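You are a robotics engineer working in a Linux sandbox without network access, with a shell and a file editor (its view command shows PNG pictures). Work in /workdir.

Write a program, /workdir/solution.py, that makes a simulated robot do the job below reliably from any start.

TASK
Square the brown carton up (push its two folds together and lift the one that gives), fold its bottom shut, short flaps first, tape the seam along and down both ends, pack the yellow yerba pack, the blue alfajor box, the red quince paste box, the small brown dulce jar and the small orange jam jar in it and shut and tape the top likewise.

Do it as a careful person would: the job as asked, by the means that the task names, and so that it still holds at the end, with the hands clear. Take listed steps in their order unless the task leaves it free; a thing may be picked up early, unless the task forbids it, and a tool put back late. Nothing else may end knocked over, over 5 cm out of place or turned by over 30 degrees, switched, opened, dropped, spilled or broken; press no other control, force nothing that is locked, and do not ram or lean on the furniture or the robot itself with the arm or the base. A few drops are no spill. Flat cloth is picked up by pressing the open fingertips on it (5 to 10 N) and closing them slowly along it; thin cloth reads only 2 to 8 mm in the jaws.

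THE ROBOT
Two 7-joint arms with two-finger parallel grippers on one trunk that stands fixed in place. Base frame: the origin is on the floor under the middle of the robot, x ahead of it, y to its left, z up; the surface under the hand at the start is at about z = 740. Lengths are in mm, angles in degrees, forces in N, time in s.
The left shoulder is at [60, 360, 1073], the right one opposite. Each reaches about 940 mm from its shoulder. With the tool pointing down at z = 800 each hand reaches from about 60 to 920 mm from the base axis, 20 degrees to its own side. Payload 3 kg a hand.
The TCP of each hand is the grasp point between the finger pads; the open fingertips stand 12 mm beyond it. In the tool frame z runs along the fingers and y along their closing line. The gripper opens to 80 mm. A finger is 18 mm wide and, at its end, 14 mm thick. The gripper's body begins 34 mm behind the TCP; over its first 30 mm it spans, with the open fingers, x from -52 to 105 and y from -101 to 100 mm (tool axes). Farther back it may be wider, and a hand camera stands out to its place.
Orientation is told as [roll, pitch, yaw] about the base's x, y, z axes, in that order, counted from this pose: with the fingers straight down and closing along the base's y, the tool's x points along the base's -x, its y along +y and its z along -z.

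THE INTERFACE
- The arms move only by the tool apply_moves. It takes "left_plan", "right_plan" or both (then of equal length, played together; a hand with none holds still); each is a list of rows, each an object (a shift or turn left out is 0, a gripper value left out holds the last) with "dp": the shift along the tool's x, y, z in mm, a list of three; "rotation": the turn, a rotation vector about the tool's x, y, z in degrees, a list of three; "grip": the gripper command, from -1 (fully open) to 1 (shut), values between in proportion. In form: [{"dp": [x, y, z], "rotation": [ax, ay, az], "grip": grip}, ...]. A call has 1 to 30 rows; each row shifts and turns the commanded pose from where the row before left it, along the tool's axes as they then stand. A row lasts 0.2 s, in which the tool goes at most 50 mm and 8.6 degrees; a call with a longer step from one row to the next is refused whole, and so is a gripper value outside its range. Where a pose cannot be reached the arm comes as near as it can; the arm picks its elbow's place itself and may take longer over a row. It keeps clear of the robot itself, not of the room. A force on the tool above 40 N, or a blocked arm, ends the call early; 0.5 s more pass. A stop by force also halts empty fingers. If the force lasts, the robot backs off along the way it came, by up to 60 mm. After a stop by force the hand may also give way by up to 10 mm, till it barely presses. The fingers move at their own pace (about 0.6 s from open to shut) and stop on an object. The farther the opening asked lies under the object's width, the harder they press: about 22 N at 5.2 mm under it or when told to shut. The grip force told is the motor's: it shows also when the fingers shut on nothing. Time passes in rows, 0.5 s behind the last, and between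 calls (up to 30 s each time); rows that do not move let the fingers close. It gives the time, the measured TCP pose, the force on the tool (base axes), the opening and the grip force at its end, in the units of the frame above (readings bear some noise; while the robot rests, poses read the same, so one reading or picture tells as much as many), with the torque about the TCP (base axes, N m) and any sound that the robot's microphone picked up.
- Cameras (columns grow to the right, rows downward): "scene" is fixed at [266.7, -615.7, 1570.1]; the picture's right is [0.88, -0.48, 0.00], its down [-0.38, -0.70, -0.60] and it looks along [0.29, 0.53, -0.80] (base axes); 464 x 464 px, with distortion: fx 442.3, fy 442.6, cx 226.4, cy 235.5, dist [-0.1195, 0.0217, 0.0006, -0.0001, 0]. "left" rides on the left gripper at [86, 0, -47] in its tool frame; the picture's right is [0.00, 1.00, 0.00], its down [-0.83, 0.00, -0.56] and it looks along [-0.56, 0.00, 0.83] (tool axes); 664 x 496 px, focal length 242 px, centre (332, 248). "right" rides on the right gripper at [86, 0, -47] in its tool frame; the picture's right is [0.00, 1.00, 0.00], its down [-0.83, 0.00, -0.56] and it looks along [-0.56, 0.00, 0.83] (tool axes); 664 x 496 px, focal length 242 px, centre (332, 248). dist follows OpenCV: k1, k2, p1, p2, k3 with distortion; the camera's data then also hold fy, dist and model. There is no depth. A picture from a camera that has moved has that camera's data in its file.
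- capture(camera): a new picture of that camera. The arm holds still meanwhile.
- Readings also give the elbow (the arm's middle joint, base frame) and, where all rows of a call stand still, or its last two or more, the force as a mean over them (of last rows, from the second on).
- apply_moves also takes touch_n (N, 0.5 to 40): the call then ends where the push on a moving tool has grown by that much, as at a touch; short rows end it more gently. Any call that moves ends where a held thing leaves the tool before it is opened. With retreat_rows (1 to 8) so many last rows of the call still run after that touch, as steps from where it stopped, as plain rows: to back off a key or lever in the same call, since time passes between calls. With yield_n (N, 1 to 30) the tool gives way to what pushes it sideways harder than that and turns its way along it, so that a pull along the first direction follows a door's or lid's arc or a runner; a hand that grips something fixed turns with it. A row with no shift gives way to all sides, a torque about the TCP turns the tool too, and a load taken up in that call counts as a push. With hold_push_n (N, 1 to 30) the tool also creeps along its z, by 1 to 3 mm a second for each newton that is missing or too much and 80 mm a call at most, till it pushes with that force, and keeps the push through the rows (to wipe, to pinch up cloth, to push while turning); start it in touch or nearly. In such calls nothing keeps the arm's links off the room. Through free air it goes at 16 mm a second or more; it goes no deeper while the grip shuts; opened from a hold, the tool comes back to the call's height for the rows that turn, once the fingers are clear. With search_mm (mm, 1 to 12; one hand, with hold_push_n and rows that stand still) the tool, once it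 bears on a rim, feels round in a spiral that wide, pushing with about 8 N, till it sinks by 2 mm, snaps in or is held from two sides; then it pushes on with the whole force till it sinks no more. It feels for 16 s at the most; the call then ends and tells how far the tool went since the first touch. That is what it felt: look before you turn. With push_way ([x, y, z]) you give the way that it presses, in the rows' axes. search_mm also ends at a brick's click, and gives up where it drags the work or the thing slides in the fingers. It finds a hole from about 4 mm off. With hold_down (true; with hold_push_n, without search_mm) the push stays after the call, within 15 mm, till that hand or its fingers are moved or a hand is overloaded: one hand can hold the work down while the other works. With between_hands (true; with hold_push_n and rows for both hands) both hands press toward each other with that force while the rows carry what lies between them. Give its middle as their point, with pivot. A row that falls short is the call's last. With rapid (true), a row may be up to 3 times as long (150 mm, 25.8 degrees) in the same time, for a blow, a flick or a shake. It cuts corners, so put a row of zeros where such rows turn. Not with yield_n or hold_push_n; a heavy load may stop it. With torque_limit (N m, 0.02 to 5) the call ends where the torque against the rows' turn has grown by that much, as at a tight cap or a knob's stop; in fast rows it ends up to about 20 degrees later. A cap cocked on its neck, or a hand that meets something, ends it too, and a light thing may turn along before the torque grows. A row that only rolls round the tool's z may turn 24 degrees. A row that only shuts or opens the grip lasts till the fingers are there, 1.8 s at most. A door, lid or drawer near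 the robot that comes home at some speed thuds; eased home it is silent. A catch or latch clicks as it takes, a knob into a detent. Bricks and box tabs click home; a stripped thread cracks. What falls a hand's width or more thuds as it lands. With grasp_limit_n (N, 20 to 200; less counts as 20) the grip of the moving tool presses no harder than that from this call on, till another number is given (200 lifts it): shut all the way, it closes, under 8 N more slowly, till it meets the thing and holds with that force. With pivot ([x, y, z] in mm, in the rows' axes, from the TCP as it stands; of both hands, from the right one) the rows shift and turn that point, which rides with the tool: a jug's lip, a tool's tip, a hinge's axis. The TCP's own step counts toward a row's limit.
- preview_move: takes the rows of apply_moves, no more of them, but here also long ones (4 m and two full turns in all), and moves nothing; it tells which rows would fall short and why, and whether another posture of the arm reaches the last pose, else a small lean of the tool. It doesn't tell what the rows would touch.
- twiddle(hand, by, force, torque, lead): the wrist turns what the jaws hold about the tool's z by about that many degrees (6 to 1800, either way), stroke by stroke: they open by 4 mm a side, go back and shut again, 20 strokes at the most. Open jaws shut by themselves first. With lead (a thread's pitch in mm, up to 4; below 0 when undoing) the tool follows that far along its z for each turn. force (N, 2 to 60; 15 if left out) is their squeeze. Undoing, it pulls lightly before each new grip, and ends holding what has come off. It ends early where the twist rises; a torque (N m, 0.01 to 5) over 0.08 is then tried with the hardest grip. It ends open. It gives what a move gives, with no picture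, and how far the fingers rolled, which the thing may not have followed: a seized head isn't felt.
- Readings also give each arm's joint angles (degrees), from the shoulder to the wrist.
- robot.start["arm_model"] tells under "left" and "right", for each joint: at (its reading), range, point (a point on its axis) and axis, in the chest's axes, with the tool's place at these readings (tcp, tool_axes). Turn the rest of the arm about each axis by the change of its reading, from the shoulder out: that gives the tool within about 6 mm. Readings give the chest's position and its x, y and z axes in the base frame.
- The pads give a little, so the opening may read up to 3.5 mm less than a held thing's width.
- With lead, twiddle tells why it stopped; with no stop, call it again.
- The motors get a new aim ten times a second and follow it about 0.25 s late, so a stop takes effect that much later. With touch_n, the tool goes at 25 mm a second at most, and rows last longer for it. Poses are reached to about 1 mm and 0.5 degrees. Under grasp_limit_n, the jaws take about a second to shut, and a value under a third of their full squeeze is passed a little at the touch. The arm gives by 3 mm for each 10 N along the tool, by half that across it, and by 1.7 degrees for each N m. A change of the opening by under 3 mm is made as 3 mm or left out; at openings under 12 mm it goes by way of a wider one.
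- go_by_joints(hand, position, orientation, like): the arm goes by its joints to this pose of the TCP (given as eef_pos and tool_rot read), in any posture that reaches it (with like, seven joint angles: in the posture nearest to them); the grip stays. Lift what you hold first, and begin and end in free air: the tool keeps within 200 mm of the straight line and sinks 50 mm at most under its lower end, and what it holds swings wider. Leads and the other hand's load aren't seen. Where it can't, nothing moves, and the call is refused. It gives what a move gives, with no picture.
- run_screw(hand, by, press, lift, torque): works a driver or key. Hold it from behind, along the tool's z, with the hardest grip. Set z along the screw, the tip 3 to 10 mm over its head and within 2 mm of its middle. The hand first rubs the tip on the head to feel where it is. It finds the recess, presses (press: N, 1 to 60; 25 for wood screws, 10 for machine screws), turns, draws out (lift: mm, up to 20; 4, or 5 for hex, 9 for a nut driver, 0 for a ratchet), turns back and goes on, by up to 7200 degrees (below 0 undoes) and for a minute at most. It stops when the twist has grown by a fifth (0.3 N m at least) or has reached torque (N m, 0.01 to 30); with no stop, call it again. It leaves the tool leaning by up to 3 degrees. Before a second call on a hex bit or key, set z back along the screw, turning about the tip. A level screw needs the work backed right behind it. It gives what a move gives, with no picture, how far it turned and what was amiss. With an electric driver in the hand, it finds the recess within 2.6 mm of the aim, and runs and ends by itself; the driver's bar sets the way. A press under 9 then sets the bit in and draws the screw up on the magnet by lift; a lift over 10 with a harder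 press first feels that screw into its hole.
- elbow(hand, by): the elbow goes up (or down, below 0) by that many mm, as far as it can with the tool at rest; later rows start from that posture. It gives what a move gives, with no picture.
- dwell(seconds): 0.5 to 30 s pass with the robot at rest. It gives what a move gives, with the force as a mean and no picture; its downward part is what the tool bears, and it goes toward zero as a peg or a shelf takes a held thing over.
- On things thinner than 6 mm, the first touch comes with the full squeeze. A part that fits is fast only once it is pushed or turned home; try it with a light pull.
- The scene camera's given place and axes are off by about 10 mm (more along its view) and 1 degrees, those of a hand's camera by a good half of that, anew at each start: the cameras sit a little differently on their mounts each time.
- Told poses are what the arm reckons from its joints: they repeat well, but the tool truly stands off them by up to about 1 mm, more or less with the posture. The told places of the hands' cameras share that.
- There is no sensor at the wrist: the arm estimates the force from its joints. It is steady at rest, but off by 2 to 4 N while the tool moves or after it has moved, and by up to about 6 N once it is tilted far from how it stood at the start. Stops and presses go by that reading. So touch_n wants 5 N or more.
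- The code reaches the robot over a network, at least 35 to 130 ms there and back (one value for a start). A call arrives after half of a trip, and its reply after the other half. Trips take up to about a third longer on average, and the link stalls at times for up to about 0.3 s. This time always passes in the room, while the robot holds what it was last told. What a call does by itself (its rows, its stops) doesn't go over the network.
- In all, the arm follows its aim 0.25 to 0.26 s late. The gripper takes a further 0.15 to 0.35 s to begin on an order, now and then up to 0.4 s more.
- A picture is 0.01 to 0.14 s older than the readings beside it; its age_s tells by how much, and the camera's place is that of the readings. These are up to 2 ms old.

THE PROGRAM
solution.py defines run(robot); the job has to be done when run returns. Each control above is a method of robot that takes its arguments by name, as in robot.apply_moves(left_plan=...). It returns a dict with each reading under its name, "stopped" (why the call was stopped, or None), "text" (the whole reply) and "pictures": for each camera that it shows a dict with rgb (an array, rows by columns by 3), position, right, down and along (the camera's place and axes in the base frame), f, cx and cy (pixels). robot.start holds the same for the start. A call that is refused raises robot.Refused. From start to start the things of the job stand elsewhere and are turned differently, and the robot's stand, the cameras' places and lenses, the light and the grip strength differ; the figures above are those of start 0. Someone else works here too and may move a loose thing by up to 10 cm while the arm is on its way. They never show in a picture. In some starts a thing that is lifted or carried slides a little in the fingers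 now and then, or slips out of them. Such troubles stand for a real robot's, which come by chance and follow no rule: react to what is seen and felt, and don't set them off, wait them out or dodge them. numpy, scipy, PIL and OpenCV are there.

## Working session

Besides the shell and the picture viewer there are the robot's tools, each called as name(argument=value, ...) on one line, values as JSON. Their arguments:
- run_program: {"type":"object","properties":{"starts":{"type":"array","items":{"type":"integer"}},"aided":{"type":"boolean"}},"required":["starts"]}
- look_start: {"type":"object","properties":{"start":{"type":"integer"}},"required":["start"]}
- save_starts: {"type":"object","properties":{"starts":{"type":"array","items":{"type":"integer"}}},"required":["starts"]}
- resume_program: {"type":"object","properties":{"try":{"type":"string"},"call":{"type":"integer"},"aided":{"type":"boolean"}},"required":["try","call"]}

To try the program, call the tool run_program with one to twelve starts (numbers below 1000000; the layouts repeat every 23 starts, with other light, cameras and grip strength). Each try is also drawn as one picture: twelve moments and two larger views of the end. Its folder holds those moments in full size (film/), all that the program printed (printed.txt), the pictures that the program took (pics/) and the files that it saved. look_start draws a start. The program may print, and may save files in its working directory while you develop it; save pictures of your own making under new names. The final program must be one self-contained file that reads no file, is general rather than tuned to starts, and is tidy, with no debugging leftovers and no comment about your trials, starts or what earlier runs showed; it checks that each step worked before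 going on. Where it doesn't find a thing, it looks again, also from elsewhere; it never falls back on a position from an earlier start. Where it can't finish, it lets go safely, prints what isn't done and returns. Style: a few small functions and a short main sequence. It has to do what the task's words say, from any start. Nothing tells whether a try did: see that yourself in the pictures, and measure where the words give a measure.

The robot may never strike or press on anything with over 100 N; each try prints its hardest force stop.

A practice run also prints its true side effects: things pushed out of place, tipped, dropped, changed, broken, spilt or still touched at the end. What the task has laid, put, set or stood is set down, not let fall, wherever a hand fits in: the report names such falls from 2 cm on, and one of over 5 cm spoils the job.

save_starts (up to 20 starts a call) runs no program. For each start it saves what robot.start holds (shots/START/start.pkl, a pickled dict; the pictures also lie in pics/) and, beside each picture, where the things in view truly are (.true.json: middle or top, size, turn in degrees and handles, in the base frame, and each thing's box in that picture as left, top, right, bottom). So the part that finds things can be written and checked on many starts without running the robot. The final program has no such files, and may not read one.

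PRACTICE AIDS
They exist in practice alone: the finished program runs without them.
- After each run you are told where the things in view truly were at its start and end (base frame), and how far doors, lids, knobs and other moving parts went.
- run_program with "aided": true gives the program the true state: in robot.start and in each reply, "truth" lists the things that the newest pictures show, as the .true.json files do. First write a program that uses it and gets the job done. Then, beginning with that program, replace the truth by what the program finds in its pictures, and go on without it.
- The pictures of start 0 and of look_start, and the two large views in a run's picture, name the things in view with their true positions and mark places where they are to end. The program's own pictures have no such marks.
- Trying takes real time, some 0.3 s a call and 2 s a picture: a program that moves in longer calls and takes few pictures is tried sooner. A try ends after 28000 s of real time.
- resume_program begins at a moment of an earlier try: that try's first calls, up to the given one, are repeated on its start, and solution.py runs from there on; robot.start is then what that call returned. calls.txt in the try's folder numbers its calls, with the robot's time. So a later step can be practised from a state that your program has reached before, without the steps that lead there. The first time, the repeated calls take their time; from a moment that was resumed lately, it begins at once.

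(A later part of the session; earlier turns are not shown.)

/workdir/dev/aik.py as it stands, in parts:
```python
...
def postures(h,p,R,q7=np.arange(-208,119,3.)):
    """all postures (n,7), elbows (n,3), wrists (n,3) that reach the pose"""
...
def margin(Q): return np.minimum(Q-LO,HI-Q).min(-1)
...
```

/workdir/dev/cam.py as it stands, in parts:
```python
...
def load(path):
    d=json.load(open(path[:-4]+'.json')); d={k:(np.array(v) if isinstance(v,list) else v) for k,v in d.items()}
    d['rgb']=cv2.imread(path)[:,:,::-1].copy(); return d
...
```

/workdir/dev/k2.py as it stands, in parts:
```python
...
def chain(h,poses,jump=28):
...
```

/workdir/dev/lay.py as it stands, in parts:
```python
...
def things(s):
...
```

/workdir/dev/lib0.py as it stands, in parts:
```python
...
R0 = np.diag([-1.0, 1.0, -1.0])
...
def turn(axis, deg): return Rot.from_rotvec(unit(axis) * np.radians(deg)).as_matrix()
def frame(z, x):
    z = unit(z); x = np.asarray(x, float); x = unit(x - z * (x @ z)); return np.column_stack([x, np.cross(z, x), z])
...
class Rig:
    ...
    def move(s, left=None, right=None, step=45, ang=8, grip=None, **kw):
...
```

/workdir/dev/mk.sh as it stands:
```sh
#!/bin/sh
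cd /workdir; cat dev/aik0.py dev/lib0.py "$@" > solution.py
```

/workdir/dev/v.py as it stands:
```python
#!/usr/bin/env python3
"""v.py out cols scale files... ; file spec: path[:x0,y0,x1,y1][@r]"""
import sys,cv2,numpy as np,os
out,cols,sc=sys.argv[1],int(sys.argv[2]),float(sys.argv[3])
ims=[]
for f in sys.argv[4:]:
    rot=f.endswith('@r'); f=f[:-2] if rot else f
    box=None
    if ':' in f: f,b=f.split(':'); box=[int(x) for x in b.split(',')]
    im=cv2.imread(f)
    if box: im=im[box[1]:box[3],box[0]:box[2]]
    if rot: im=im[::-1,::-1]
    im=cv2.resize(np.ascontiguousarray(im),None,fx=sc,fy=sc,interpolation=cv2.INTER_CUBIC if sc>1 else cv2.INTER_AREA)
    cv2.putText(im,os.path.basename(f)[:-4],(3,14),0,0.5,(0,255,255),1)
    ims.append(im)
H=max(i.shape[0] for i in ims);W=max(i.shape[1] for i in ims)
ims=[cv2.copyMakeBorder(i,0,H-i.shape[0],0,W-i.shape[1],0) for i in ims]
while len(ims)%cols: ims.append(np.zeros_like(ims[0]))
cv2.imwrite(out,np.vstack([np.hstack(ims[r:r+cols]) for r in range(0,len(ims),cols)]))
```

View /workdir/runs/030_start2/film.png

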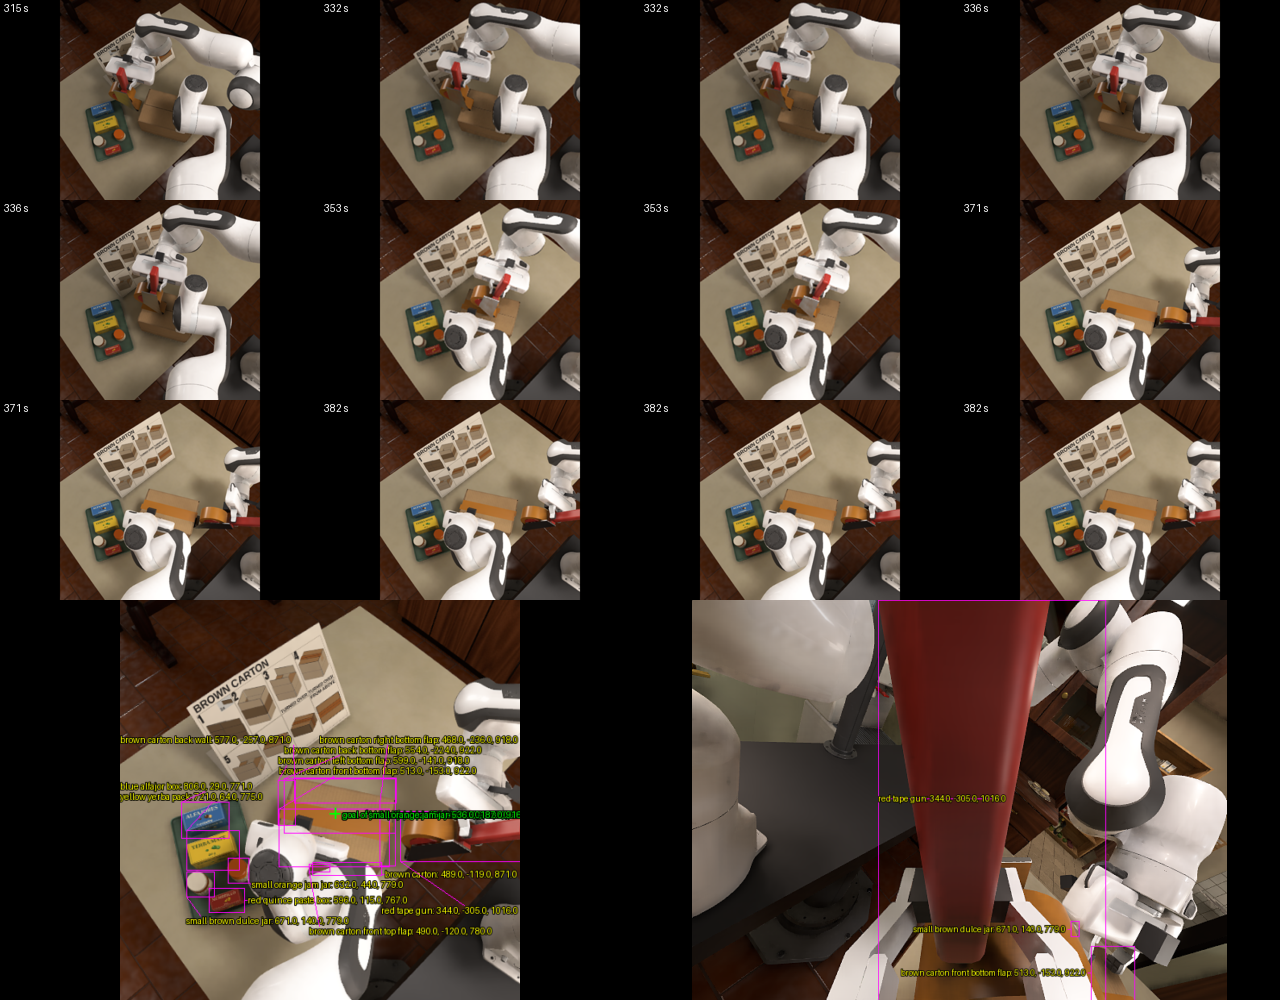

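```bash
cd /workdir/dev; cat > t.py <<'E'
from lay import things
import numpy as np,glob,json
for s in range(23):
    T=things(s); o=[f'{s:2d}']
    for n,k in (('brown carton','C'),('green parts tray','T'),('red tape gun','G'),('carton leaflet','L')):
        t=T.get(n); o.append(k+(' %4d %4d %4d'%(*t['centre'][:2],t['yaw']) if t else '    -    -    -'))
    print(' | '.join(o))
E
python3 t.py; python3 lay.py; python3 v.py b.png 6 0.5 $(for s in $(seq 0 22); do echo ../shots/$s/pics/000_scene.png; done)
```

```text
 0 | C  521 -183 -124 | T  640  170   76 | G  507 -537  -13 | L  813 -251  -93
 1 | C  747 -172 -112 | T  749  187   65 | G    -    -    - | L    -    -    -
 2 | C  560 -235  -90 | T  709   69 -112 | G    -    -    - | L    -    -    -
 3 | C  610 -235  -90 | T  572   92  158 | G    -    -    - | L    -    -    -
 4 | C  619 -287  -66 | T    -    -    - | G    -    -    - | L    -    -    -
 5 | C  598 -124  -78 | T  664  219 -106 | G  667 -528   -2 | L    -    -    -
 6 | C  606 -113 -103 | T  667  175   95 | G  591 -530   14 | L    -    -    -
 7 | C  621 -280  -86 | T  656   90 -128 | G  670 -659   22 | L    -    -    -
 8 | C  495 -171  -89 | T  627  184  124 | G  578 -529    7 | L    -    -    -
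 9 | C  413 -165  -79 | T  571  172  101 | G  423 -575   16 | L  721 -226  -84
10 | C  499 -237  -63 | T  657   93  169 | G    -    -    - | L    -    -    -
11 | C  736 -260  -91 | T  753   93   -8 | G    -    -    - | L    -    -    -
12 | C    -    -    - | T    -    -    - | G    -    -    - | L    -    -    -
13 | C  645 -177  -79 | T  741  165 -121 | G    -    -    - | L    -    -    -
14 | C  587 -199  -96 | T  540   83  -77 | G  550 -625   19 | L    -    -    -
15 | C  577 -167  -92 | T    -    -    - | G    -    -    - | L  865 -348 -100
16 | C  663 -274  -64 | T  664   56  180 | G    -    -    - | L    -    -    -
17 | C  474 -175  -94 | T    -    -    - | G    -    -    - | L  724 -236  -89
18 | C  564 -245  -81 | T  746   24   90 | G    -    -    - | L    -    -    -
19 | C  651 -203  -90 | T  672  156   13 | G    -    -    - | L    -    -    -
20 | C  617 -158  -88 | T  679  165   56 | G    -    -    - | L    -    -    -
21 | C  669  -41  -96 | T  828  281    8 | G    -    -    - | L    -    -    -
22 | C    -    -    - | T    -    -    - | G    -    -    - | L    -    -    -
```

View /workdir/dev/b.png

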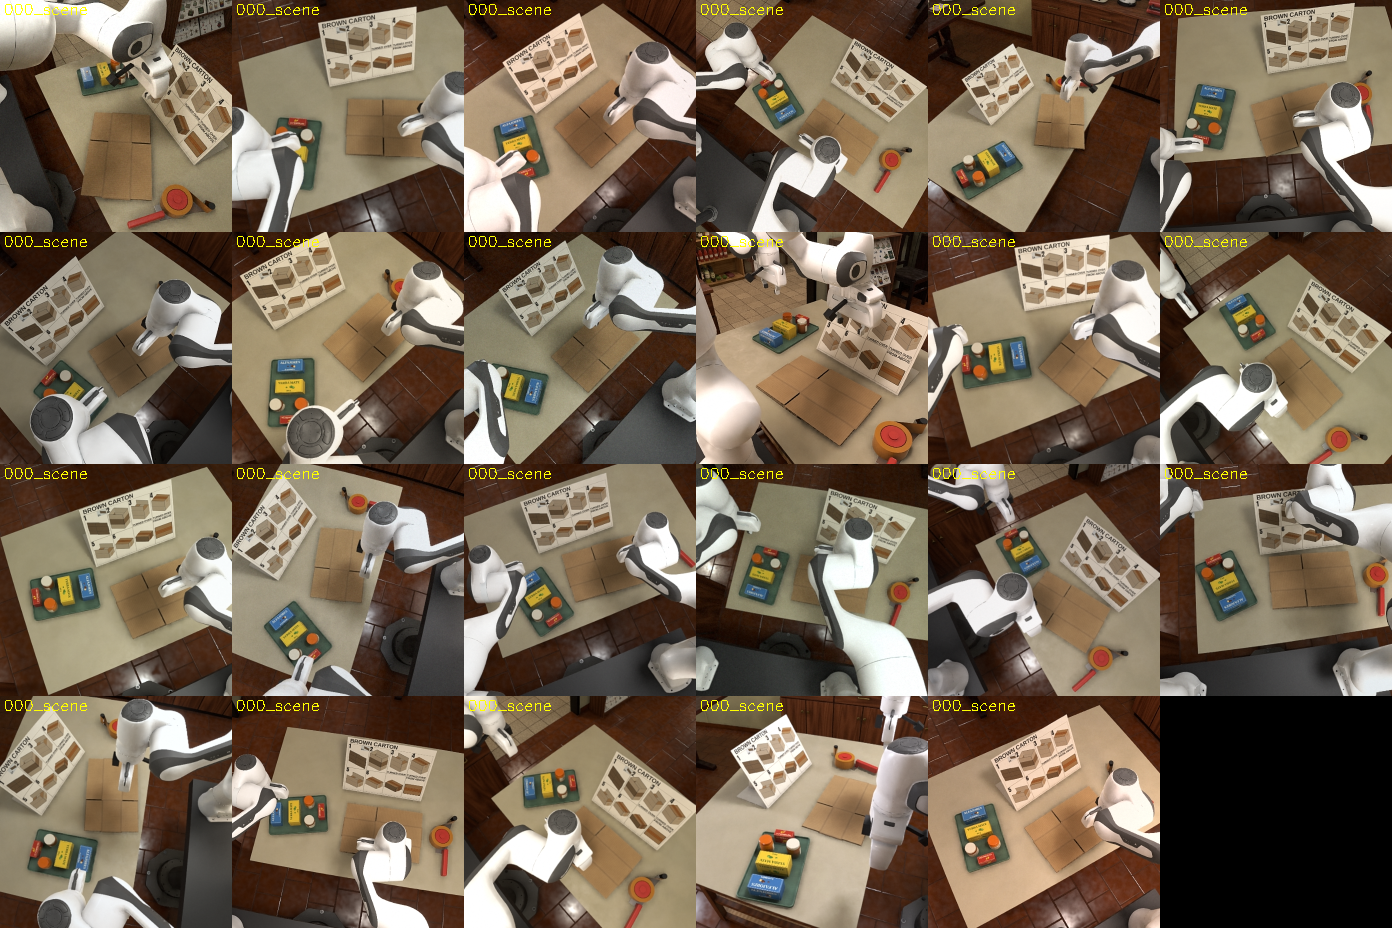

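```bash
cd /workdir/dev; cat > k5.py <<'E'
from k2 import *
def clamp(c,yaw,psi,half,gam):
    a=turn(Z,yaw)@np.array([0,1.,0]); up=turn(a,psi)@Z; out={}
    g=np.radians(gam*np.cos(np.radians(psi)))
    for h,s in (('left',1),('right',-1)):
        R=frame(-s*a*np.cos(g)-up*np.sin(g),up); out[h]=(np.asarray(c,float)+s*a*half-R@np.array([0,0,12.]),R)
    return out
def flip(c,yaw,p0,p1,gam=20):
    P=[clamp([*c,845],yaw,p0,110,gam),clamp([*c,845],yaw,p0,82,gam)]+[clamp([*c,925],yaw,p,82,gam) for p in np.linspace(p0,p1,16)]+[clamp([*c,820],yaw,p1,82,gam),clamp([*c,820],yaw,p1,110,gam)]
    return [chain(h,[p[h] for p in P]) for h in ('left','right')]
if __name__=='__main__':
  for p0,p1 in ((180,0),(-180,0),(0,180),(0,-180)):
    print(p0,p1,'yaw',list(range(-45,46,15)))
    for c in ((450,-230),(550,-230),(640,-200),(640,-100)):
        print(c,' '.join('%3d/%-3d'%tuple(r[0] for r in flip(c,y,p0,p1)) for y in range(-45,46,15)))
E
python3 k5.py
```

```text
180 0 yaw [-45, -30, -15, 0, 15, 30, 45]
(450, -230)  -1/1    -1/-1   -1/-1    3/-1   -1/-1   -1/-1   -1/-1 
(550, -230)  -1/3    -1/-1   -1/-1   -1/-1   -1/-1   -1/-1   -1/-1 
(640, -200)  -1/2    -1/-1   -1/-1   -1/-1    2/-1   -1/-1   -1/-1 
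(640, -100)  -1/-1   -1/4    -1/-1   -1/-1    3/-1   -1/-1   -1/-1 
-180 0 yaw [-45, -30, -15, 0, 15, 30, 45]
(450, -230)  38/-1   47/1    51/12   33/25    3/39   -1/53   -1/52 
(550, -230)  -1/17   33/19   40/28   49/41   15/56   -1/46   -1/34 
(640, -200)  -1/26   -1/35   33/42   44/55   32/45   -1/24   -1/-1 
(640, -100)  -1/8    -1/38   41/41   46/53   43/47    9/30   -1/-1 
0 180 yaw [-45, -30, -15, 0, 15, 30, 45]
(450, -230)  -1/1    -1/-1   -1/-1    3/-1   -1/-1   -1/-1   -1/-1 
(550, -230)  -1/3    -1/-1   -1/-1   -1/-1   -1/-1   -1/-1   -1/-1 
(640, -200)  -1/2    -1/-1   -1/-1   -1/-1    2/-1   -1/-1   -1/-1 
(640, -100)  -1/-1   -1/4    -1/-1   -1/-1    2/-1   -1/-1   -1/-1 
0 -180 yaw [-45, -30, -15, 0, 15, 30, 45]
(450, -230)  38/-1   47/2    48/12   33/25    3/39   -1/53   -1/52 
(550, -230)  -1/13   33/19   40/28   49/41   15/56   -1/46   -1/34 
(640, -200)  -1/26   -1/35   33/42   44/55   32/45   -1/24   -1/-1 
(640, -100)  -1/8    -1/38   41/41   46/53   43/47    9/30   -1/-1 
```

```bash
cd /workdir/dev; cat > t.py <<'E'
import pickle,numpy as np
from lib0 import *
from aik import *
from k2 import chain
A=[]
for s in range(23):
    d=pickle.load(open(f'/workdir/shots/{s}/start.pkl','rb')); A.append([*d['left_eef_pos'],*d['right_eef_pos'],*d['left_tool_rot'],*d['right_tool_rot'],*d['chest position']])
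A=np.array(A); print(A.min(0).round(),A.max(0).round(),sep='\n')
def view(cam,yaw,pitch):
    R=turn(Z,yaw)@turn([0,1,0],pitch)@R0
    return np.array(cam,float)-R@np.array([86,0,-47.]),R
V={'right':[((400,-300,1250),0,15),((560,-600,1200),90,10),((540,-130,1200),-70,0),((380,-330,1130),20,-10)],
   'left':[((400,200,1250),0,15),((580,20,1200),70,0),((600,400,1200),-90,10),((380,180,1130),-30,-10)]}
for h in V:
    for v in V[h]:
        p,R=view(*v); Q,E,W=postures(h,p,R); print(h,p.round(),R[:,2].round(2),margin(Q).max().round() if len(Q) else None)
E
python3 t.py
```

```text
[ 406.   57. 1003.  462. -381.  998.   -0.   -0.   -0.    0.   -0.   -0.
   -0.   -0. 1073.]
[ 660.  743. 1105.  616. -130. 1106.    0.    0.    0.    0.    0.    0.
    0.    0. 1073.]
right [ 471. -300. 1182.] [-0.26  0.   -0.97] 58.0
right [ 560. -523. 1139.] [-0.   -0.17 -0.98] 59.0
right [ 569. -211. 1153.] [ 0.  0. -1.] 60.0
right [ 467. -298. 1099.] [ 0.16  0.06 -0.98] 32.0
left [ 471.  200. 1182.] [-0.26  0.   -0.97] 62.0
left [ 609.  101. 1153.] [ 0.  0. -1.] 51.0
left [ 600.  323. 1139.] [-0.    0.17 -0.98] 64.0
left [ 460.  134. 1099.] [ 0.15 -0.09 -0.98] 39.0
```

```bash
cd /workdir/dev; cat > s1.py <<'E'
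def view(cam,yaw,pitch):
    R=turn(Z,yaw)@turn([0,1,0],pitch)@R0
    return np.array(cam,float)-R@np.array([86,0,-47.]),R
V={'right':[((400,-300,1250),0,15),((560,-600,1200),90,10),((540,-130,1200),-70,0),((380,-330,1130),20,-10)],
   'left':[((400,200,1250),0,15),((580,20,1200),70,0),((600,400,1200),-90,10),((380,180,1130),-30,-10)]}
def run(robot):
    g = Rig(robot); T = {}
    def note(rep):
        for t in rep.get('truth', []): T[t['name']] = t
    note(robot.start)
    for k in range(4):
        g.move(left=view(*V['left'][k]), right=view(*V['right'][k]))
        for c in ('left', 'right') + (('scene',) if k == 0 else ()): note(robot.capture(camera=c))
    json.dump(T, open('T.json', 'w'))
E
./mk.sh dev/s1.py
```

```text
(no output)
```

run_program(starts=[0,1,2,3,4,5,6,7,8,9,10,11], aided=true)

```text
start 0: the program ran to its end; ended at 15 s after 13 calls; force stops 0; side effects: none; picture: runs/034_start0/film.png
truly, at the start (base frame, mm): brown carton middle [521.0, -183.0, 742.0], turned -124.0 degrees; yellow yerba pack middle [627.0, 173.0, 775.0], turned 76.0 degrees; brown carton inside top [484.0, -158.0, 823.0], turned -124.0 degrees; blue alfajor box middle [538.0, 196.0, 771.0], turned 76.0 degrees; red quince paste box middle [758.0, 140.0, 767.0], turned 76.0 degrees; small brown dulce jar middle [687.0, 104.0, 779.0], turned 76.0 degrees; small orange jam jar middle [712.0, 205.0, 779.0], turned 76.0 degrees; green parts tray middle [640.0, 170.0, 746.0], turned 76.0 degrees; brown carton left top flap middle [616.0, -198.0, 748.0], turned to 0.0 degrees (shut 90.0, open 0.0); brown carton front top flap middle [597.0, -233.0, 742.0], turned to 0.0 degrees (shut 90.0, open 0.0); brown carton left wall middle [543.0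, -149.0, 748.0], turned to 2.0 degrees (shut 90.0, open 0.0); brown carton back top flap middle [508.0, -366.0, 751.0], turned to 0.0 degrees (shut 90.0, open 0.0); brown carton back wall middle [432.0, -316.0, 751.0], turned to 178.0 degrees (shut 90.0, open 0.0); carton leaflet middle [813.0, -251.0, 873.0], turned -93.0 degrees; brown carton left bottom flap middle [471.0, -101.0, 748.0], turned to 0.0 degrees (shut 90.0, open 0.0); brown carton front bottom flap middle [445.0, -132.0, 742.0], turned to 0.0 degrees (shut 90.0, open 0.0)
truly, at the end (base frame, mm): brown carton middle [521.0, -183.0, 742.0], turned -124.0 degrees; yellow yerba pack middle [627.0, 173.0, 775.0], turned 76.0 degrees; brown carton inside top [484.0, -158.0, 823.0], turned -124.0 degrees; blue alfajor box middle [538.0, 196.0, 771.0], turned 76.0 degrees; red quince paste box middle [758.0, 140.0, 767.0], turned 76.0 degrees; small brown dulce jar middle [687.0, 104.0, 779.0], turned 76.0 degrees; small orange jam jar middle [712.0, 205.0, 779.0], turned 76.0 degrees; brown carton back wall middle [432.0, -316.0, 751.0], turned to 178.0 degrees (shut 90.0, open 0.0); brown carton back top flap middle [508.0, -366.0, 751.0], turned to 0.0 degrees (shut 90.0, open 0.0); brown carton right wall middle [410.0, -349.0, 745.0], turned to 2.0 degrees (shut 90.0, open 0.0); brown carton back bottom flap middle [356.0, -265.0, 751.0], turned to 0.0 degrees (shut 90.0, open 0.0); brown carton right top flap middle [483.0, -397.0, 745.0], turned to -0.0 degrees (shut 90.0, open 0.0); brown carton right bottom flap middle [337.0, -300.0, 745.0], turned to -0.0 degrees (shut 90.0, open 0.0); brown carton front top flap middle [597.0, -233.0, 742.0], turned to 0.0 degrees (shut 90.0, open 0.0);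 brown carton left wall middle [543.0, -149.0, 748.0], turned to 2.0 degrees (shut 90.0, open 0.0); brown carton left top flap middle [616.0, -198.0, 748.0], turned to 0.0 degrees (shut 90.0, open 0.0)
truly, parts that move: brown carton left top flap turns from 90 (shut) to 0 (open) degrees: 0 at the start, 0 to 0 on the way, 0 at the end; brown carton front top flap turns from 90 (shut) to 0 (open) degrees: 0 at the start, 0 to 0 on the way, 0 at the end; brown carton left wall turns from 90 (shut) to 0 (open) degrees: 2 at the start, 2 to 2 on the way, 2 at the end; brown carton back top flap turns from 90 (shut) to 0 (open) degrees: 0 at the start, 0 to 0 on the way, 0 at the end; brown carton back wall turns from 90 (shut) to 0 (open) degrees: 178 at the start, 178 to 178 on the way, 178 at the end; brown carton left bottom flap turns from 90 (shut) to 0 (open) degrees: 0 at the start, 0 to 0 on the way, 0 at the end; brown carton front bottom flap turns from 90 (shut) to 0 (open) degrees: 0 at the start, 0 to 0 on the way, 0 at the end; brown carton right wall turns from 90 (shut) to 0 (open) degrees: 2 at the start, 2 to 2 on the way, 2 at the end

start 1: the program ran to its end; ended at 13 s after 13 calls; force stops 0; side effects: none; picture: runs/034_start1/film.png
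truly, at the start (base frame, mm): brown carton middle [747.0, -172.0, 742.0], turned -112.0 degrees; yellow yerba pack middle [738.0, 192.0, 775.0], turned 65.0 degrees; brown carton inside top [706.0, -156.0, 823.0], turned -112.0 degrees; blue alfajor box middle [654.0, 231.0, 771.0], turned 65.0 degrees; red quince paste box middle [860.0, 136.0, 767.0], turned 65.0 degrees; small brown dulce jar middle [784.0, 114.0, 779.0], turned 65.0 degrees; small orange jam jar middle [828.0, 208.0, 779.0], turned 65.0 degrees; brown carton back bottom flap middle [603.0, -287.0, 751.0], turned to 0.0 degrees (shut 90.0, open 0.0); brown carton back wall middle [688.0, -321.0, 751.0], turned to 178.0 degrees (shut 90.0, open 0.0); brown carton front bottom flap middle [663.0, -138.0, 742.0], turned to 0.0 degrees (shut 90.0, open 0.0); brown carton left bottom flap middle [681.0, -103.0, 748.0], turned to 0.0 degrees (shut 90.0, open 0.0); brown carton back top flap middle [773.0, -355.0, 751.0], turned to 0.0 degrees (shut 90.0, open 0.0); brown carton left wall middle [762.0, -135.0, 748.0], turned to 2.0 degrees (shut 90.0, open 0.0); green parts tray middle [749.0, 187.0, 746.0], turned 65.0 degrees; brown carton front top flap middle [832.0, -206.0, 742.0], turned to 0.0 degrees (shut 90.0, open 0.0); brown carton left top flap middle [843.0, -168.0, 748.0], turned to 0.0 degrees (shut 90.0, open 0.0)
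truly, at the end (base frame, mm): yellow yerba pack middle [738.0, 192.0, 775.0], turned 65.0 degrees; brown carton inside top [706.0, -156.0, 823.0], turned -112.0 degrees; blue alfajor box middle [654.0, 231.0, 771.0], turned 65.0 degrees; red quince paste box middle [860.0, 136.0, 767.0], turned 65.0 degrees; small brown dulce jar middle [784.0, 114.0, 779.0], turned 65.0 degrees; small orange jam jar middle [828.0, 208.0, 779.0], turned 65.0 degrees; brown carton back bottom flap middle [603.0, -287.0, 751.0], turned to 0.0 degrees (shut 90.0, open 0.0); brown carton right bottom flap middle [592.0, -326.0, 745.0], turned to -0.0 degrees (shut 90.0, open 0.0); brown carton back wall middle [688.0, -321.0, 751.0], turned to 178.0 degrees (shut 90.0, open 0.0); brown carton front bottom flap middle [663.0, -138.0, 742.0], turned to 0.0 degrees (shut 90.0, open 0.0)
truly, parts that move: brown carton back bottom flap turns from 90 (shut) to 0 (open) degrees: 0 at the start, 0 to 0 on the way, 0 at the end; brown carton back wall turns from 90 (shut) to 0 (open) degrees: 178 at the start, 178 to 178 on the way, 178 at the end; brown carton front bottom flap turns from 90 (shut) to 0 (open) degrees: 0 at the start, 0 to 0 on the way, 0 at the end; brown carton left bottom flap turns from 90 (shut) to 0 (open) degrees: 0 at the start, 0 to 0 on the way, 0 at the end; brown carton back top flap turns from 90 (shut) to 0 (open) degrees: 0 at the start, 0 to 0 on the way, 0 at the end; brown carton left wall turns from 90 (shut) to 0 (open) degrees: 2 at the start, 2 to 2 on the way, 2 at the end; brown carton front top flap turns from 90 (shut) to 0 (open) degrees: 0 at the start, 0 to 0 on the way, 0 at the end; brown carton left top flap turns from 90 (shut) to 0 (open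) degrees: 0 at the start, 0 to 0 on the way, 0 at the end

start 2: the program ran to its end; ended at 14 s after 13 calls; force stops 0; side effects: none; picture: runs/034_start2/film.png
truly, at the start (base frame, mm): brown carton middle [560.0, -235.0, 742.0], turned -90.0 degrees; yellow yerba pack middle [721.0, 64.0, 775.0], turned -112.0 degrees; brown carton inside top [515.0, -235.0, 823.0], turned -90.0 degrees; blue alfajor box middle [806.0, 29.0, 771.0], turned -112.0 degrees; red quince paste box middle [596.0, 115.0, 767.0], turned -112.0 degrees; small brown dulce jar middle [671.0, 140.0, 779.0], turned -112.0 degrees; small orange jam jar middle [632.0, 44.0, 779.0], turned -112.0 degrees; brown carton front bottom flap middle [469.0, -235.0, 742.0], turned to 0.0 degrees (shut 90.0, open 0.0); brown carton left bottom flap middle [473.0, -195.0, 748.0], turned to 0.0 degrees (shut 90.0, open 0.0); brown carton back bottom flap middle [469.0, -395.0, 751.0], turned to 0.0 degrees (shut 90.0, open 0.0); brown carton left wall middle [560.0, -195.0, 748.0], turned to 2.0 degrees (shut 90.0, open 0.0); brown carton back wall middle [560.0, -395.0, 751.0], turned to 178.0 degrees (shut 90.0, open 0.0); brown carton front top flap middle [651.0, -235.0, 742.0], turned to 0.0 degrees (shut 90.0, open 0.0); brown carton left top flap middle [647.0, -195.0, 748.0], turned to 0.0 degrees (shut 90.0, open 0.0); brown carton back top flap middle [651.0, -395.0, 751.0], turned to 0.0 degrees (shut 90.0, open 0.0); green parts tray middle [709.0, 69.0, 746.0], turned -112.0 degrees
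truly, at the end (base frame, mm): brown carton middle [560.0, -235.0, 742.0], turned -90.0 degrees; yellow yerba pack middle [721.0, 64.0, 775.0], turned -112.0 degrees; brown carton inside top [515.0, -235.0, 823.0], turned -90.0 degrees; blue alfajor box middle [806.0, 29.0, 771.0], turned -112.0 degrees; red quince paste box middle [596.0, 115.0, 767.0], turned -112.0 degrees; small brown dulce jar middle [671.0, 140.0, 779.0], turned -112.0 degrees; small orange jam jar middle [632.0, 44.0, 779.0], turned -112.0 degrees; brown carton back bottom flap middle [469.0, -395.0, 751.0], turned to 0.0 degrees (shut 90.0, open 0.0); brown carton front bottom flap middle [469.0, -235.0, 742.0], turned to 0.0 degrees (shut 90.0, open 0.0); brown carton left bottom flap middle [473.0, -195.0, 748.0], turned to 0.0 degrees (shut 90.0, open 0.0); brown carton back wall middle [560.0, -395.0, 751.0], turned to 178.0 degrees (shut 90.0, open 0.0); brown carton left wall middle [560.0, -195.0, 748.0], turned to 2.0 degrees (shut 90.0, open 0.0); brown carton back top flap middle [651.0, -395.0, 751.0], turned to 0.0 degrees (shut 90.0, open 0.0); brown carton front top flap middle [651.0, -235.0, 742.0], turned to 0.0 degrees (shut 90.0, open 0.0); brown carton left top flap middle [647.0, -195.0, 748.0], turned to 0.0 degrees (shut 90.0, open 0.0); green parts tray middle [709.0, 69.0, 746.0], turned -112.0 degrees
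truly, parts that move: brown carton front bottom flap turns from 90 (shut) to 0 (open) degrees: 0 at the start, 0 to 0 on the way, 0 at the end; brown carton left bottom flap turns from 90 (shut) to 0 (open) degrees: 0 at the start, 0 to 0 on the way, 0 at the end; brown carton back bottom flap turns from 90 (shut) to 0 (open) degrees: 0 at the start, 0 to 0 on the way, 0 at the end; brown carton left wall turns from 90 (shut) to 0 (open) degrees: 2 at the start, 2 to 2 on the way, 2 at the end; brown carton back wall turns from 90 (shut) to 0 (open) degrees: 178 at the start, 178 to 178 on the way, 178 at the end; brown carton front top flap turns from 90 (shut) to 0 (open) degrees: 0 at the start, 0 to 0 on the way, 0 at the end; brown carton left top flap turns from 90 (shut) to 0 (open) degrees: 0 at the start, 0 to 0 on the way, 0 at the end; brown carton back top flap turns from 90 (shut) to 0 (open) degrees: 0 at the start, 0 to 0 on the way, 0 at the end

start 3: the program ran to its end; ended at 13 s after 13 calls; force stops 0; side effects: none; picture: runs/034_start3/film.png
truly, at the start (base frame, mm): brown carton middle [610.0, -235.0, 742.0], turned -90.0 degrees; yellow yerba pack middle [567.0, 80.0, 775.0], turned 158.0 degrees; brown carton inside top [565.0, -235.0, 823.0], turned -90.0 degrees; blue alfajor box middle [533.0, -5.0, 771.0], turned 158.0 degrees; red quince paste box middle [618.0, 205.0, 767.0], turned 158.0 degrees; small brown dulce jar middle [643.0, 130.0, 779.0], turned 158.0 degrees; small orange jam jar middle [547.0, 169.0, 779.0], turned 158.0 degrees; brown carton front bottom flap middle [519.0, -235.0, 742.0], turned to 0.0 degrees (shut 90.0, open 0.0); brown carton left bottom flap middle [523.0, -195.0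, 748.0], turned to 0.0 degrees (shut 90.0, open 0.0); green parts tray middle [572.0, 92.0, 746.0], turned 158.0 degrees; brown carton back bottom flap middle [519.0, -395.0, 751.0], turned to 0.0 degrees (shut 90.0, open 0.0); brown carton left wall middle [610.0, -195.0, 748.0], turned to 2.0 degrees (shut 90.0, open 0.0); brown carton back wall middle [610.0, -395.0, 751.0], turned to 178.0 degrees (shut 90.0, open 0.0); brown carton left top flap middle [697.0, -195.0, 748.0], turned to 0.0 degrees (shut 90.0, open 0.0); brown carton front top flap middle [701.0, -235.0, 742.0], turned to 0.0 degrees (shut 90.0, open 0.0); brown carton back top flap middle [701.0, -395.0, 751.0], turned to 0.0 degrees (shut 90.0, open 0.0)
truly, at the end (base frame, mm): brown carton middle [610.0, -235.0, 742.0], turned -90.0 degrees; yellow yerba pack middle [567.0, 80.0, 775.0], turned 158.0 degrees; brown carton inside top [565.0, -235.0, 823.0], turned -90.0 degrees; blue alfajor box middle [533.0, -5.0, 771.0], turned 158.0 degrees; red quince paste box middle [618.0, 205.0, 767.0], turned 158.0 degrees; small brown dulce jar middle [643.0, 130.0, 779.0], turned 158.0 degrees; small orange jam jar middle [547.0, 169.0, 779.0], turned 158.0 degrees; brown carton back bottom flap middle [519.0, -395.0, 751.0], turned to 0.0 degrees (shut 90.0, open 0.0); brown carton front bottom flap middle [519.0, -235.0, 742.0], turned to 0.0 degrees (shut 90.0, open 0.0); brown carton left bottom flap middle [523.0, -195.0, 748.0], turned to 0.0 degrees (shut 90.0, open 0.0); green parts tray middle [572.0, 92.0, 746.0], turned 158.0 degrees; brown carton back wall middle [610.0, -395.0, 751.0], turned to 178.0 degrees (shut 90.0, open 0.0); brown carton left wall middle [610.0, -195.0,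 748.0], turned to 2.0 degrees (shut 90.0, open 0.0); brown carton back top flap middle [701.0, -395.0, 751.0], turned to 0.0 degrees (shut 90.0, open 0.0); brown carton front top flap middle [701.0, -235.0, 742.0], turned to 0.0 degrees (shut 90.0, open 0.0); brown carton left top flap middle [697.0, -195.0, 748.0], turned to 0.0 degrees (shut 90.0, open 0.0)
truly, parts that move: brown carton front bottom flap turns from 90 (shut) to 0 (open) degrees: 0 at the start, 0 to 0 on the way, 0 at the end; brown carton left bottom flap turns from 90 (shut) to 0 (open) degrees: 0 at the start, 0 to 0 on the way, 0 at the end; brown carton back bottom flap turns from 90 (shut) to 0 (open) degrees: 0 at the start, 0 to 0 on the way, 0 at the end; brown carton left wall turns from 90 (shut) to 0 (open) degrees: 2 at the start, 2 to 2 on the way, 2 at the end; brown carton back wall turns from 90 (shut) to 0 (open) degrees: 178 at the start, 178 to 178 on the way, 178 at the end; brown carton left top flap turns from 90 (shut) to 0 (open) degrees: 0 at the start, 0 to 0 on the way, 0 at the end; brown carton front top flap turns from 90 (shut) to 0 (open) degrees: 0 at the start, 0 to 0 on the way, 0 at the end; brown carton back top flap turns from 90 (shut) to 0 (open) degrees: 0 at the start, 0 to 0 on the way, 0 at the end

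start 4: the program ran to its end; ended at 16 s after 13 calls; force stops 0; side effects: none; picture: runs/034_start4/film.png
truly, at the start (base frame, mm): brown carton middle [619.0, -287.0, 742.0], turned -66.0 degrees; yellow yerba pack middle [812.0, 95.0, 775.0], turned 155.0 degrees; brown carton inside top [578.0, -305.0, 823.0], turned -66.0 degrees; blue alfajor box middle [773.0, 12.0, 771.0], turned 155.0 degrees; red quince paste box middle [869.0, 218.0, 767.0], turned 155.0 degrees; small brown dulce jar middle [891.0, 141.0, 779.0], turned 155.0 degrees; small orange jam jar middle [796.0, 185.0, 779.0], turned 155.0 degrees; brown carton left wall middle [603.0, -251.0, 748.0], turned to 2.0 degrees (shut 90.0, open 0.0); brown carton left bottom flap middle [523.0, -286.0, 748.0], turned to 0.0 degrees (shut 90.0, open 0.0); dessert plate middle [540.0, 828.0, 875.0], turned 0.0 degrees; brown carton front bottom flap middle [535.0, -324.0, 742.0], turned to 0.0 degrees (shut 90.0, open 0.0); alfajor middle [570.0, 828.0, 889.0], turned 0.0 degrees; brown carton left top flap middle [683.0, -216.0, 748.0], turned to 0.0 degrees (shut 90.0, open 0.0); brown carton front top flap middle [703.0, -251.0, 742.0], turned to 0.0 degrees (shut 90.0, open 0.0); brown carton back wall middle [683.0, -434.0, 751.0], turned to 178.0 degrees (shut 90.0, open 0.0); brown carton back bottom flap middle [599.0, -470.0, 751.0], turned to 0.0 degrees (shut 90.0, open 0.0)
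truly, at the end (base frame, mm): brown carton middle [619.0, -287.0, 742.0], turned -66.0 degrees; yellow yerba pack middle [812.0, 95.0, 775.0], turned 155.0 degrees; brown carton inside top [578.0, -305.0, 823.0], turned -66.0 degrees; blue alfajor box middle [773.0, 12.0, 771.0], turned 155.0 degrees; red quince paste box middle [869.0, 218.0, 767.0], turned 155.0 degrees; small brown dulce jar middle [891.0, 141.0, 779.0], turned 155.0 degrees; small orange jam jar middle [796.0, 185.0, 779.0], turned 155.0 degrees; brown carton left bottom flap middle [523.0, -286.0, 748.0], turned to 0.0 degrees (shut 90.0, open 0.0); brown carton front bottom flap middle [535.0, -324.0, 742.0], turned to 0.0 degrees (shut 90.0, open 0.0); brown carton left wall middle [603.0, -251.0, 748.0], turned to 2.0 degrees (shut 90.0, open 0.0); brown carton back bottom flap middle [599.0, -470.0, 751.0], turned to 0.0 degrees (shut 90.0, open 0.0); brown carton left top flap middle [683.0, -216.0, 748.0], turned to 0.0 degrees (shut 90.0, open 0.0); brown carton front top flap middle [703.0, -251.0, 742.0], turned to 0.0 degrees (shut 90.0, open 0.0); brown carton back wall middle [683.0, -434.0, 751.0], turned to 178.0 degrees (shut 90.0, open 0.0)
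truly, parts that move: brown carton left wall turns from 90 (shut) to 0 (open) degrees: 2 at the start, 2 to 2 on the way, 2 at the end; brown carton left bottom flap turns from 90 (shut) to 0 (open) degrees: 0 at the start, 0 to 0 on the way, 0 at the end; brown carton front bottom flap turns from 90 (shut) to 0 (open) degrees: 0 at the start, 0 to 0 on the way, 0 at the end; brown carton left top flap turns from 90 (shut) to 0 (open) degrees: 0 at the start, 0 to 0 on the way, 0 at the end; brown carton front top flap turns from 90 (shut) to 0 (open) degrees: 0 at the start, 0 to 0 on the way, 0 at the end; brown carton back wall turns from 90 (shut) to 0 (open) degrees: 178 at the start, 178 to 178 on the way, 178 at the end; brown carton back bottom flap turns from 90 (shut) to 0 (open) degrees: 0 at the start, 0 to 0 on the way, 0 at the end

start 5: the program ran to its end; ended at 13 s after 13 calls; force stops 0; side effects: none; picture: runs/034_start5/film.png
truly, at the start (base frame, mm): brown carton middle [598.0, -124.0, 742.0], turned -78.0 degrees; yellow yerba pack middle [677.0, 216.0, 775.0], turned -106.0 degrees; brown carton inside top [555.0, -134.0, 823.0], turned -78.0 degrees; blue alfajor box middle [766.0, 191.0, 771.0], turned -106.0 degrees; red quince paste box middle [547.0, 252.0, 767.0], turned -106.0 degrees; small brown dulce jar middle [619.0, 286.0, 779.0], turned -106.0 degrees; small orange jam jar middle [591.0, 186.0, 779.0], turned -106.0 degrees; brown carton back bottom flap middle [542.0, -300.0, 751.0], turned to 0.0 degrees (shut 90.0, open 0.0); brown carton back wall middle [632.0, -281.0, 751.0], turned to 178.0 degrees (shut 90.0, open 0.0); brown carton front bottom flap middle [509.0, -143.0, 742.0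], turned to 0.0 degrees (shut 90.0, open 0.0); brown carton left bottom flap middle [505.0, -103.0, 748.0], turned to 0.0 degrees (shut 90.0, open 0.0); brown carton left wall middle [590.0, -85.0, 748.0], turned to 2.0 degrees (shut 90.0, open 0.0); brown carton back top flap middle [721.0, -262.0, 751.0], turned to 0.0 degrees (shut 90.0, open 0.0); brown carton front top flap middle [688.0, -105.0, 742.0], turned to 0.0 degrees (shut 90.0, open 0.0); brown carton left top flap middle [676.0, -67.0, 748.0], turned to 0.0 degrees (shut 90.0, open 0.0); green parts tray middle [664.0, 219.0, 746.0], turned -106.0 degrees
truly, at the end (base frame, mm): brown carton middle [598.0, -124.0, 742.0], turned -78.0 degrees; yellow yerba pack middle [677.0, 216.0, 775.0], turned -106.0 degrees; brown carton inside top [555.0, -134.0, 823.0], turned -78.0 degrees; blue alfajor box middle [766.0, 191.0, 771.0], turned -106.0 degrees; red quince paste box middle [547.0, 252.0, 767.0], turned -106.0 degrees; small brown dulce jar middle [619.0, 286.0, 779.0], turned -106.0 degrees; small orange jam jar middle [591.0, 186.0, 779.0], turned -106.0 degrees; brown carton back bottom flap middle [542.0, -300.0, 751.0], turned to 0.0 degrees (shut 90.0, open 0.0); brown carton back wall middle [632.0, -281.0, 751.0], turned to 178.0 degrees (shut 90.0, open 0.0); brown carton front bottom flap middle [509.0, -143.0, 742.0], turned to 0.0 degrees (shut 90.0, open 0.0); brown carton left bottom flap middle [505.0, -103.0, 748.0], turned to 0.0 degrees (shut 90.0, open 0.0); green parts tray middle [664.0, 219.0, 746.0], turned -106.0 degrees; brown carton left wall middle [590.0, -85.0, 748.0], turned to 2.0 degrees (shut 90.0, open 0.0); brown carton back top flap middle [721.0, -262.0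, 751.0], turned to 0.0 degrees (shut 90.0, open 0.0)
truly, parts that move: brown carton back bottom flap turns from 90 (shut) to 0 (open) degrees: 0 at the start, 0 to 0 on the way, 0 at the end; brown carton back wall turns from 90 (shut) to 0 (open) degrees: 178 at the start, 178 to 178 on the way, 178 at the end; brown carton front bottom flap turns from 90 (shut) to 0 (open) degrees: 0 at the start, 0 to 0 on the way, 0 at the end; brown carton left bottom flap turns from 90 (shut) to 0 (open) degrees: 0 at the start, 0 to 0 on the way, 0 at the end; brown carton left wall turns from 90 (shut) to 0 (open) degrees: 2 at the start, 2 to 2 on the way, 2 at the end; brown carton back top flap turns from 90 (shut) to 0 (open) degrees: 0 at the start, 0 to 0 on the way, 0 at the end; brown carton front top flap turns from 90 (shut) to 0 (open) degrees: 0 at the start, 0 to 0 on the way, 0 at the end; brown carton left top flap turns from 90 (shut) to 0 (open) degrees: 0 at the start, 0 to 0 on the way, 0 at the end

start 6: the program ran to its end; ended at 15 s after 13 calls; force stops 0; side effects: none; picture: runs/034_start6/film.png
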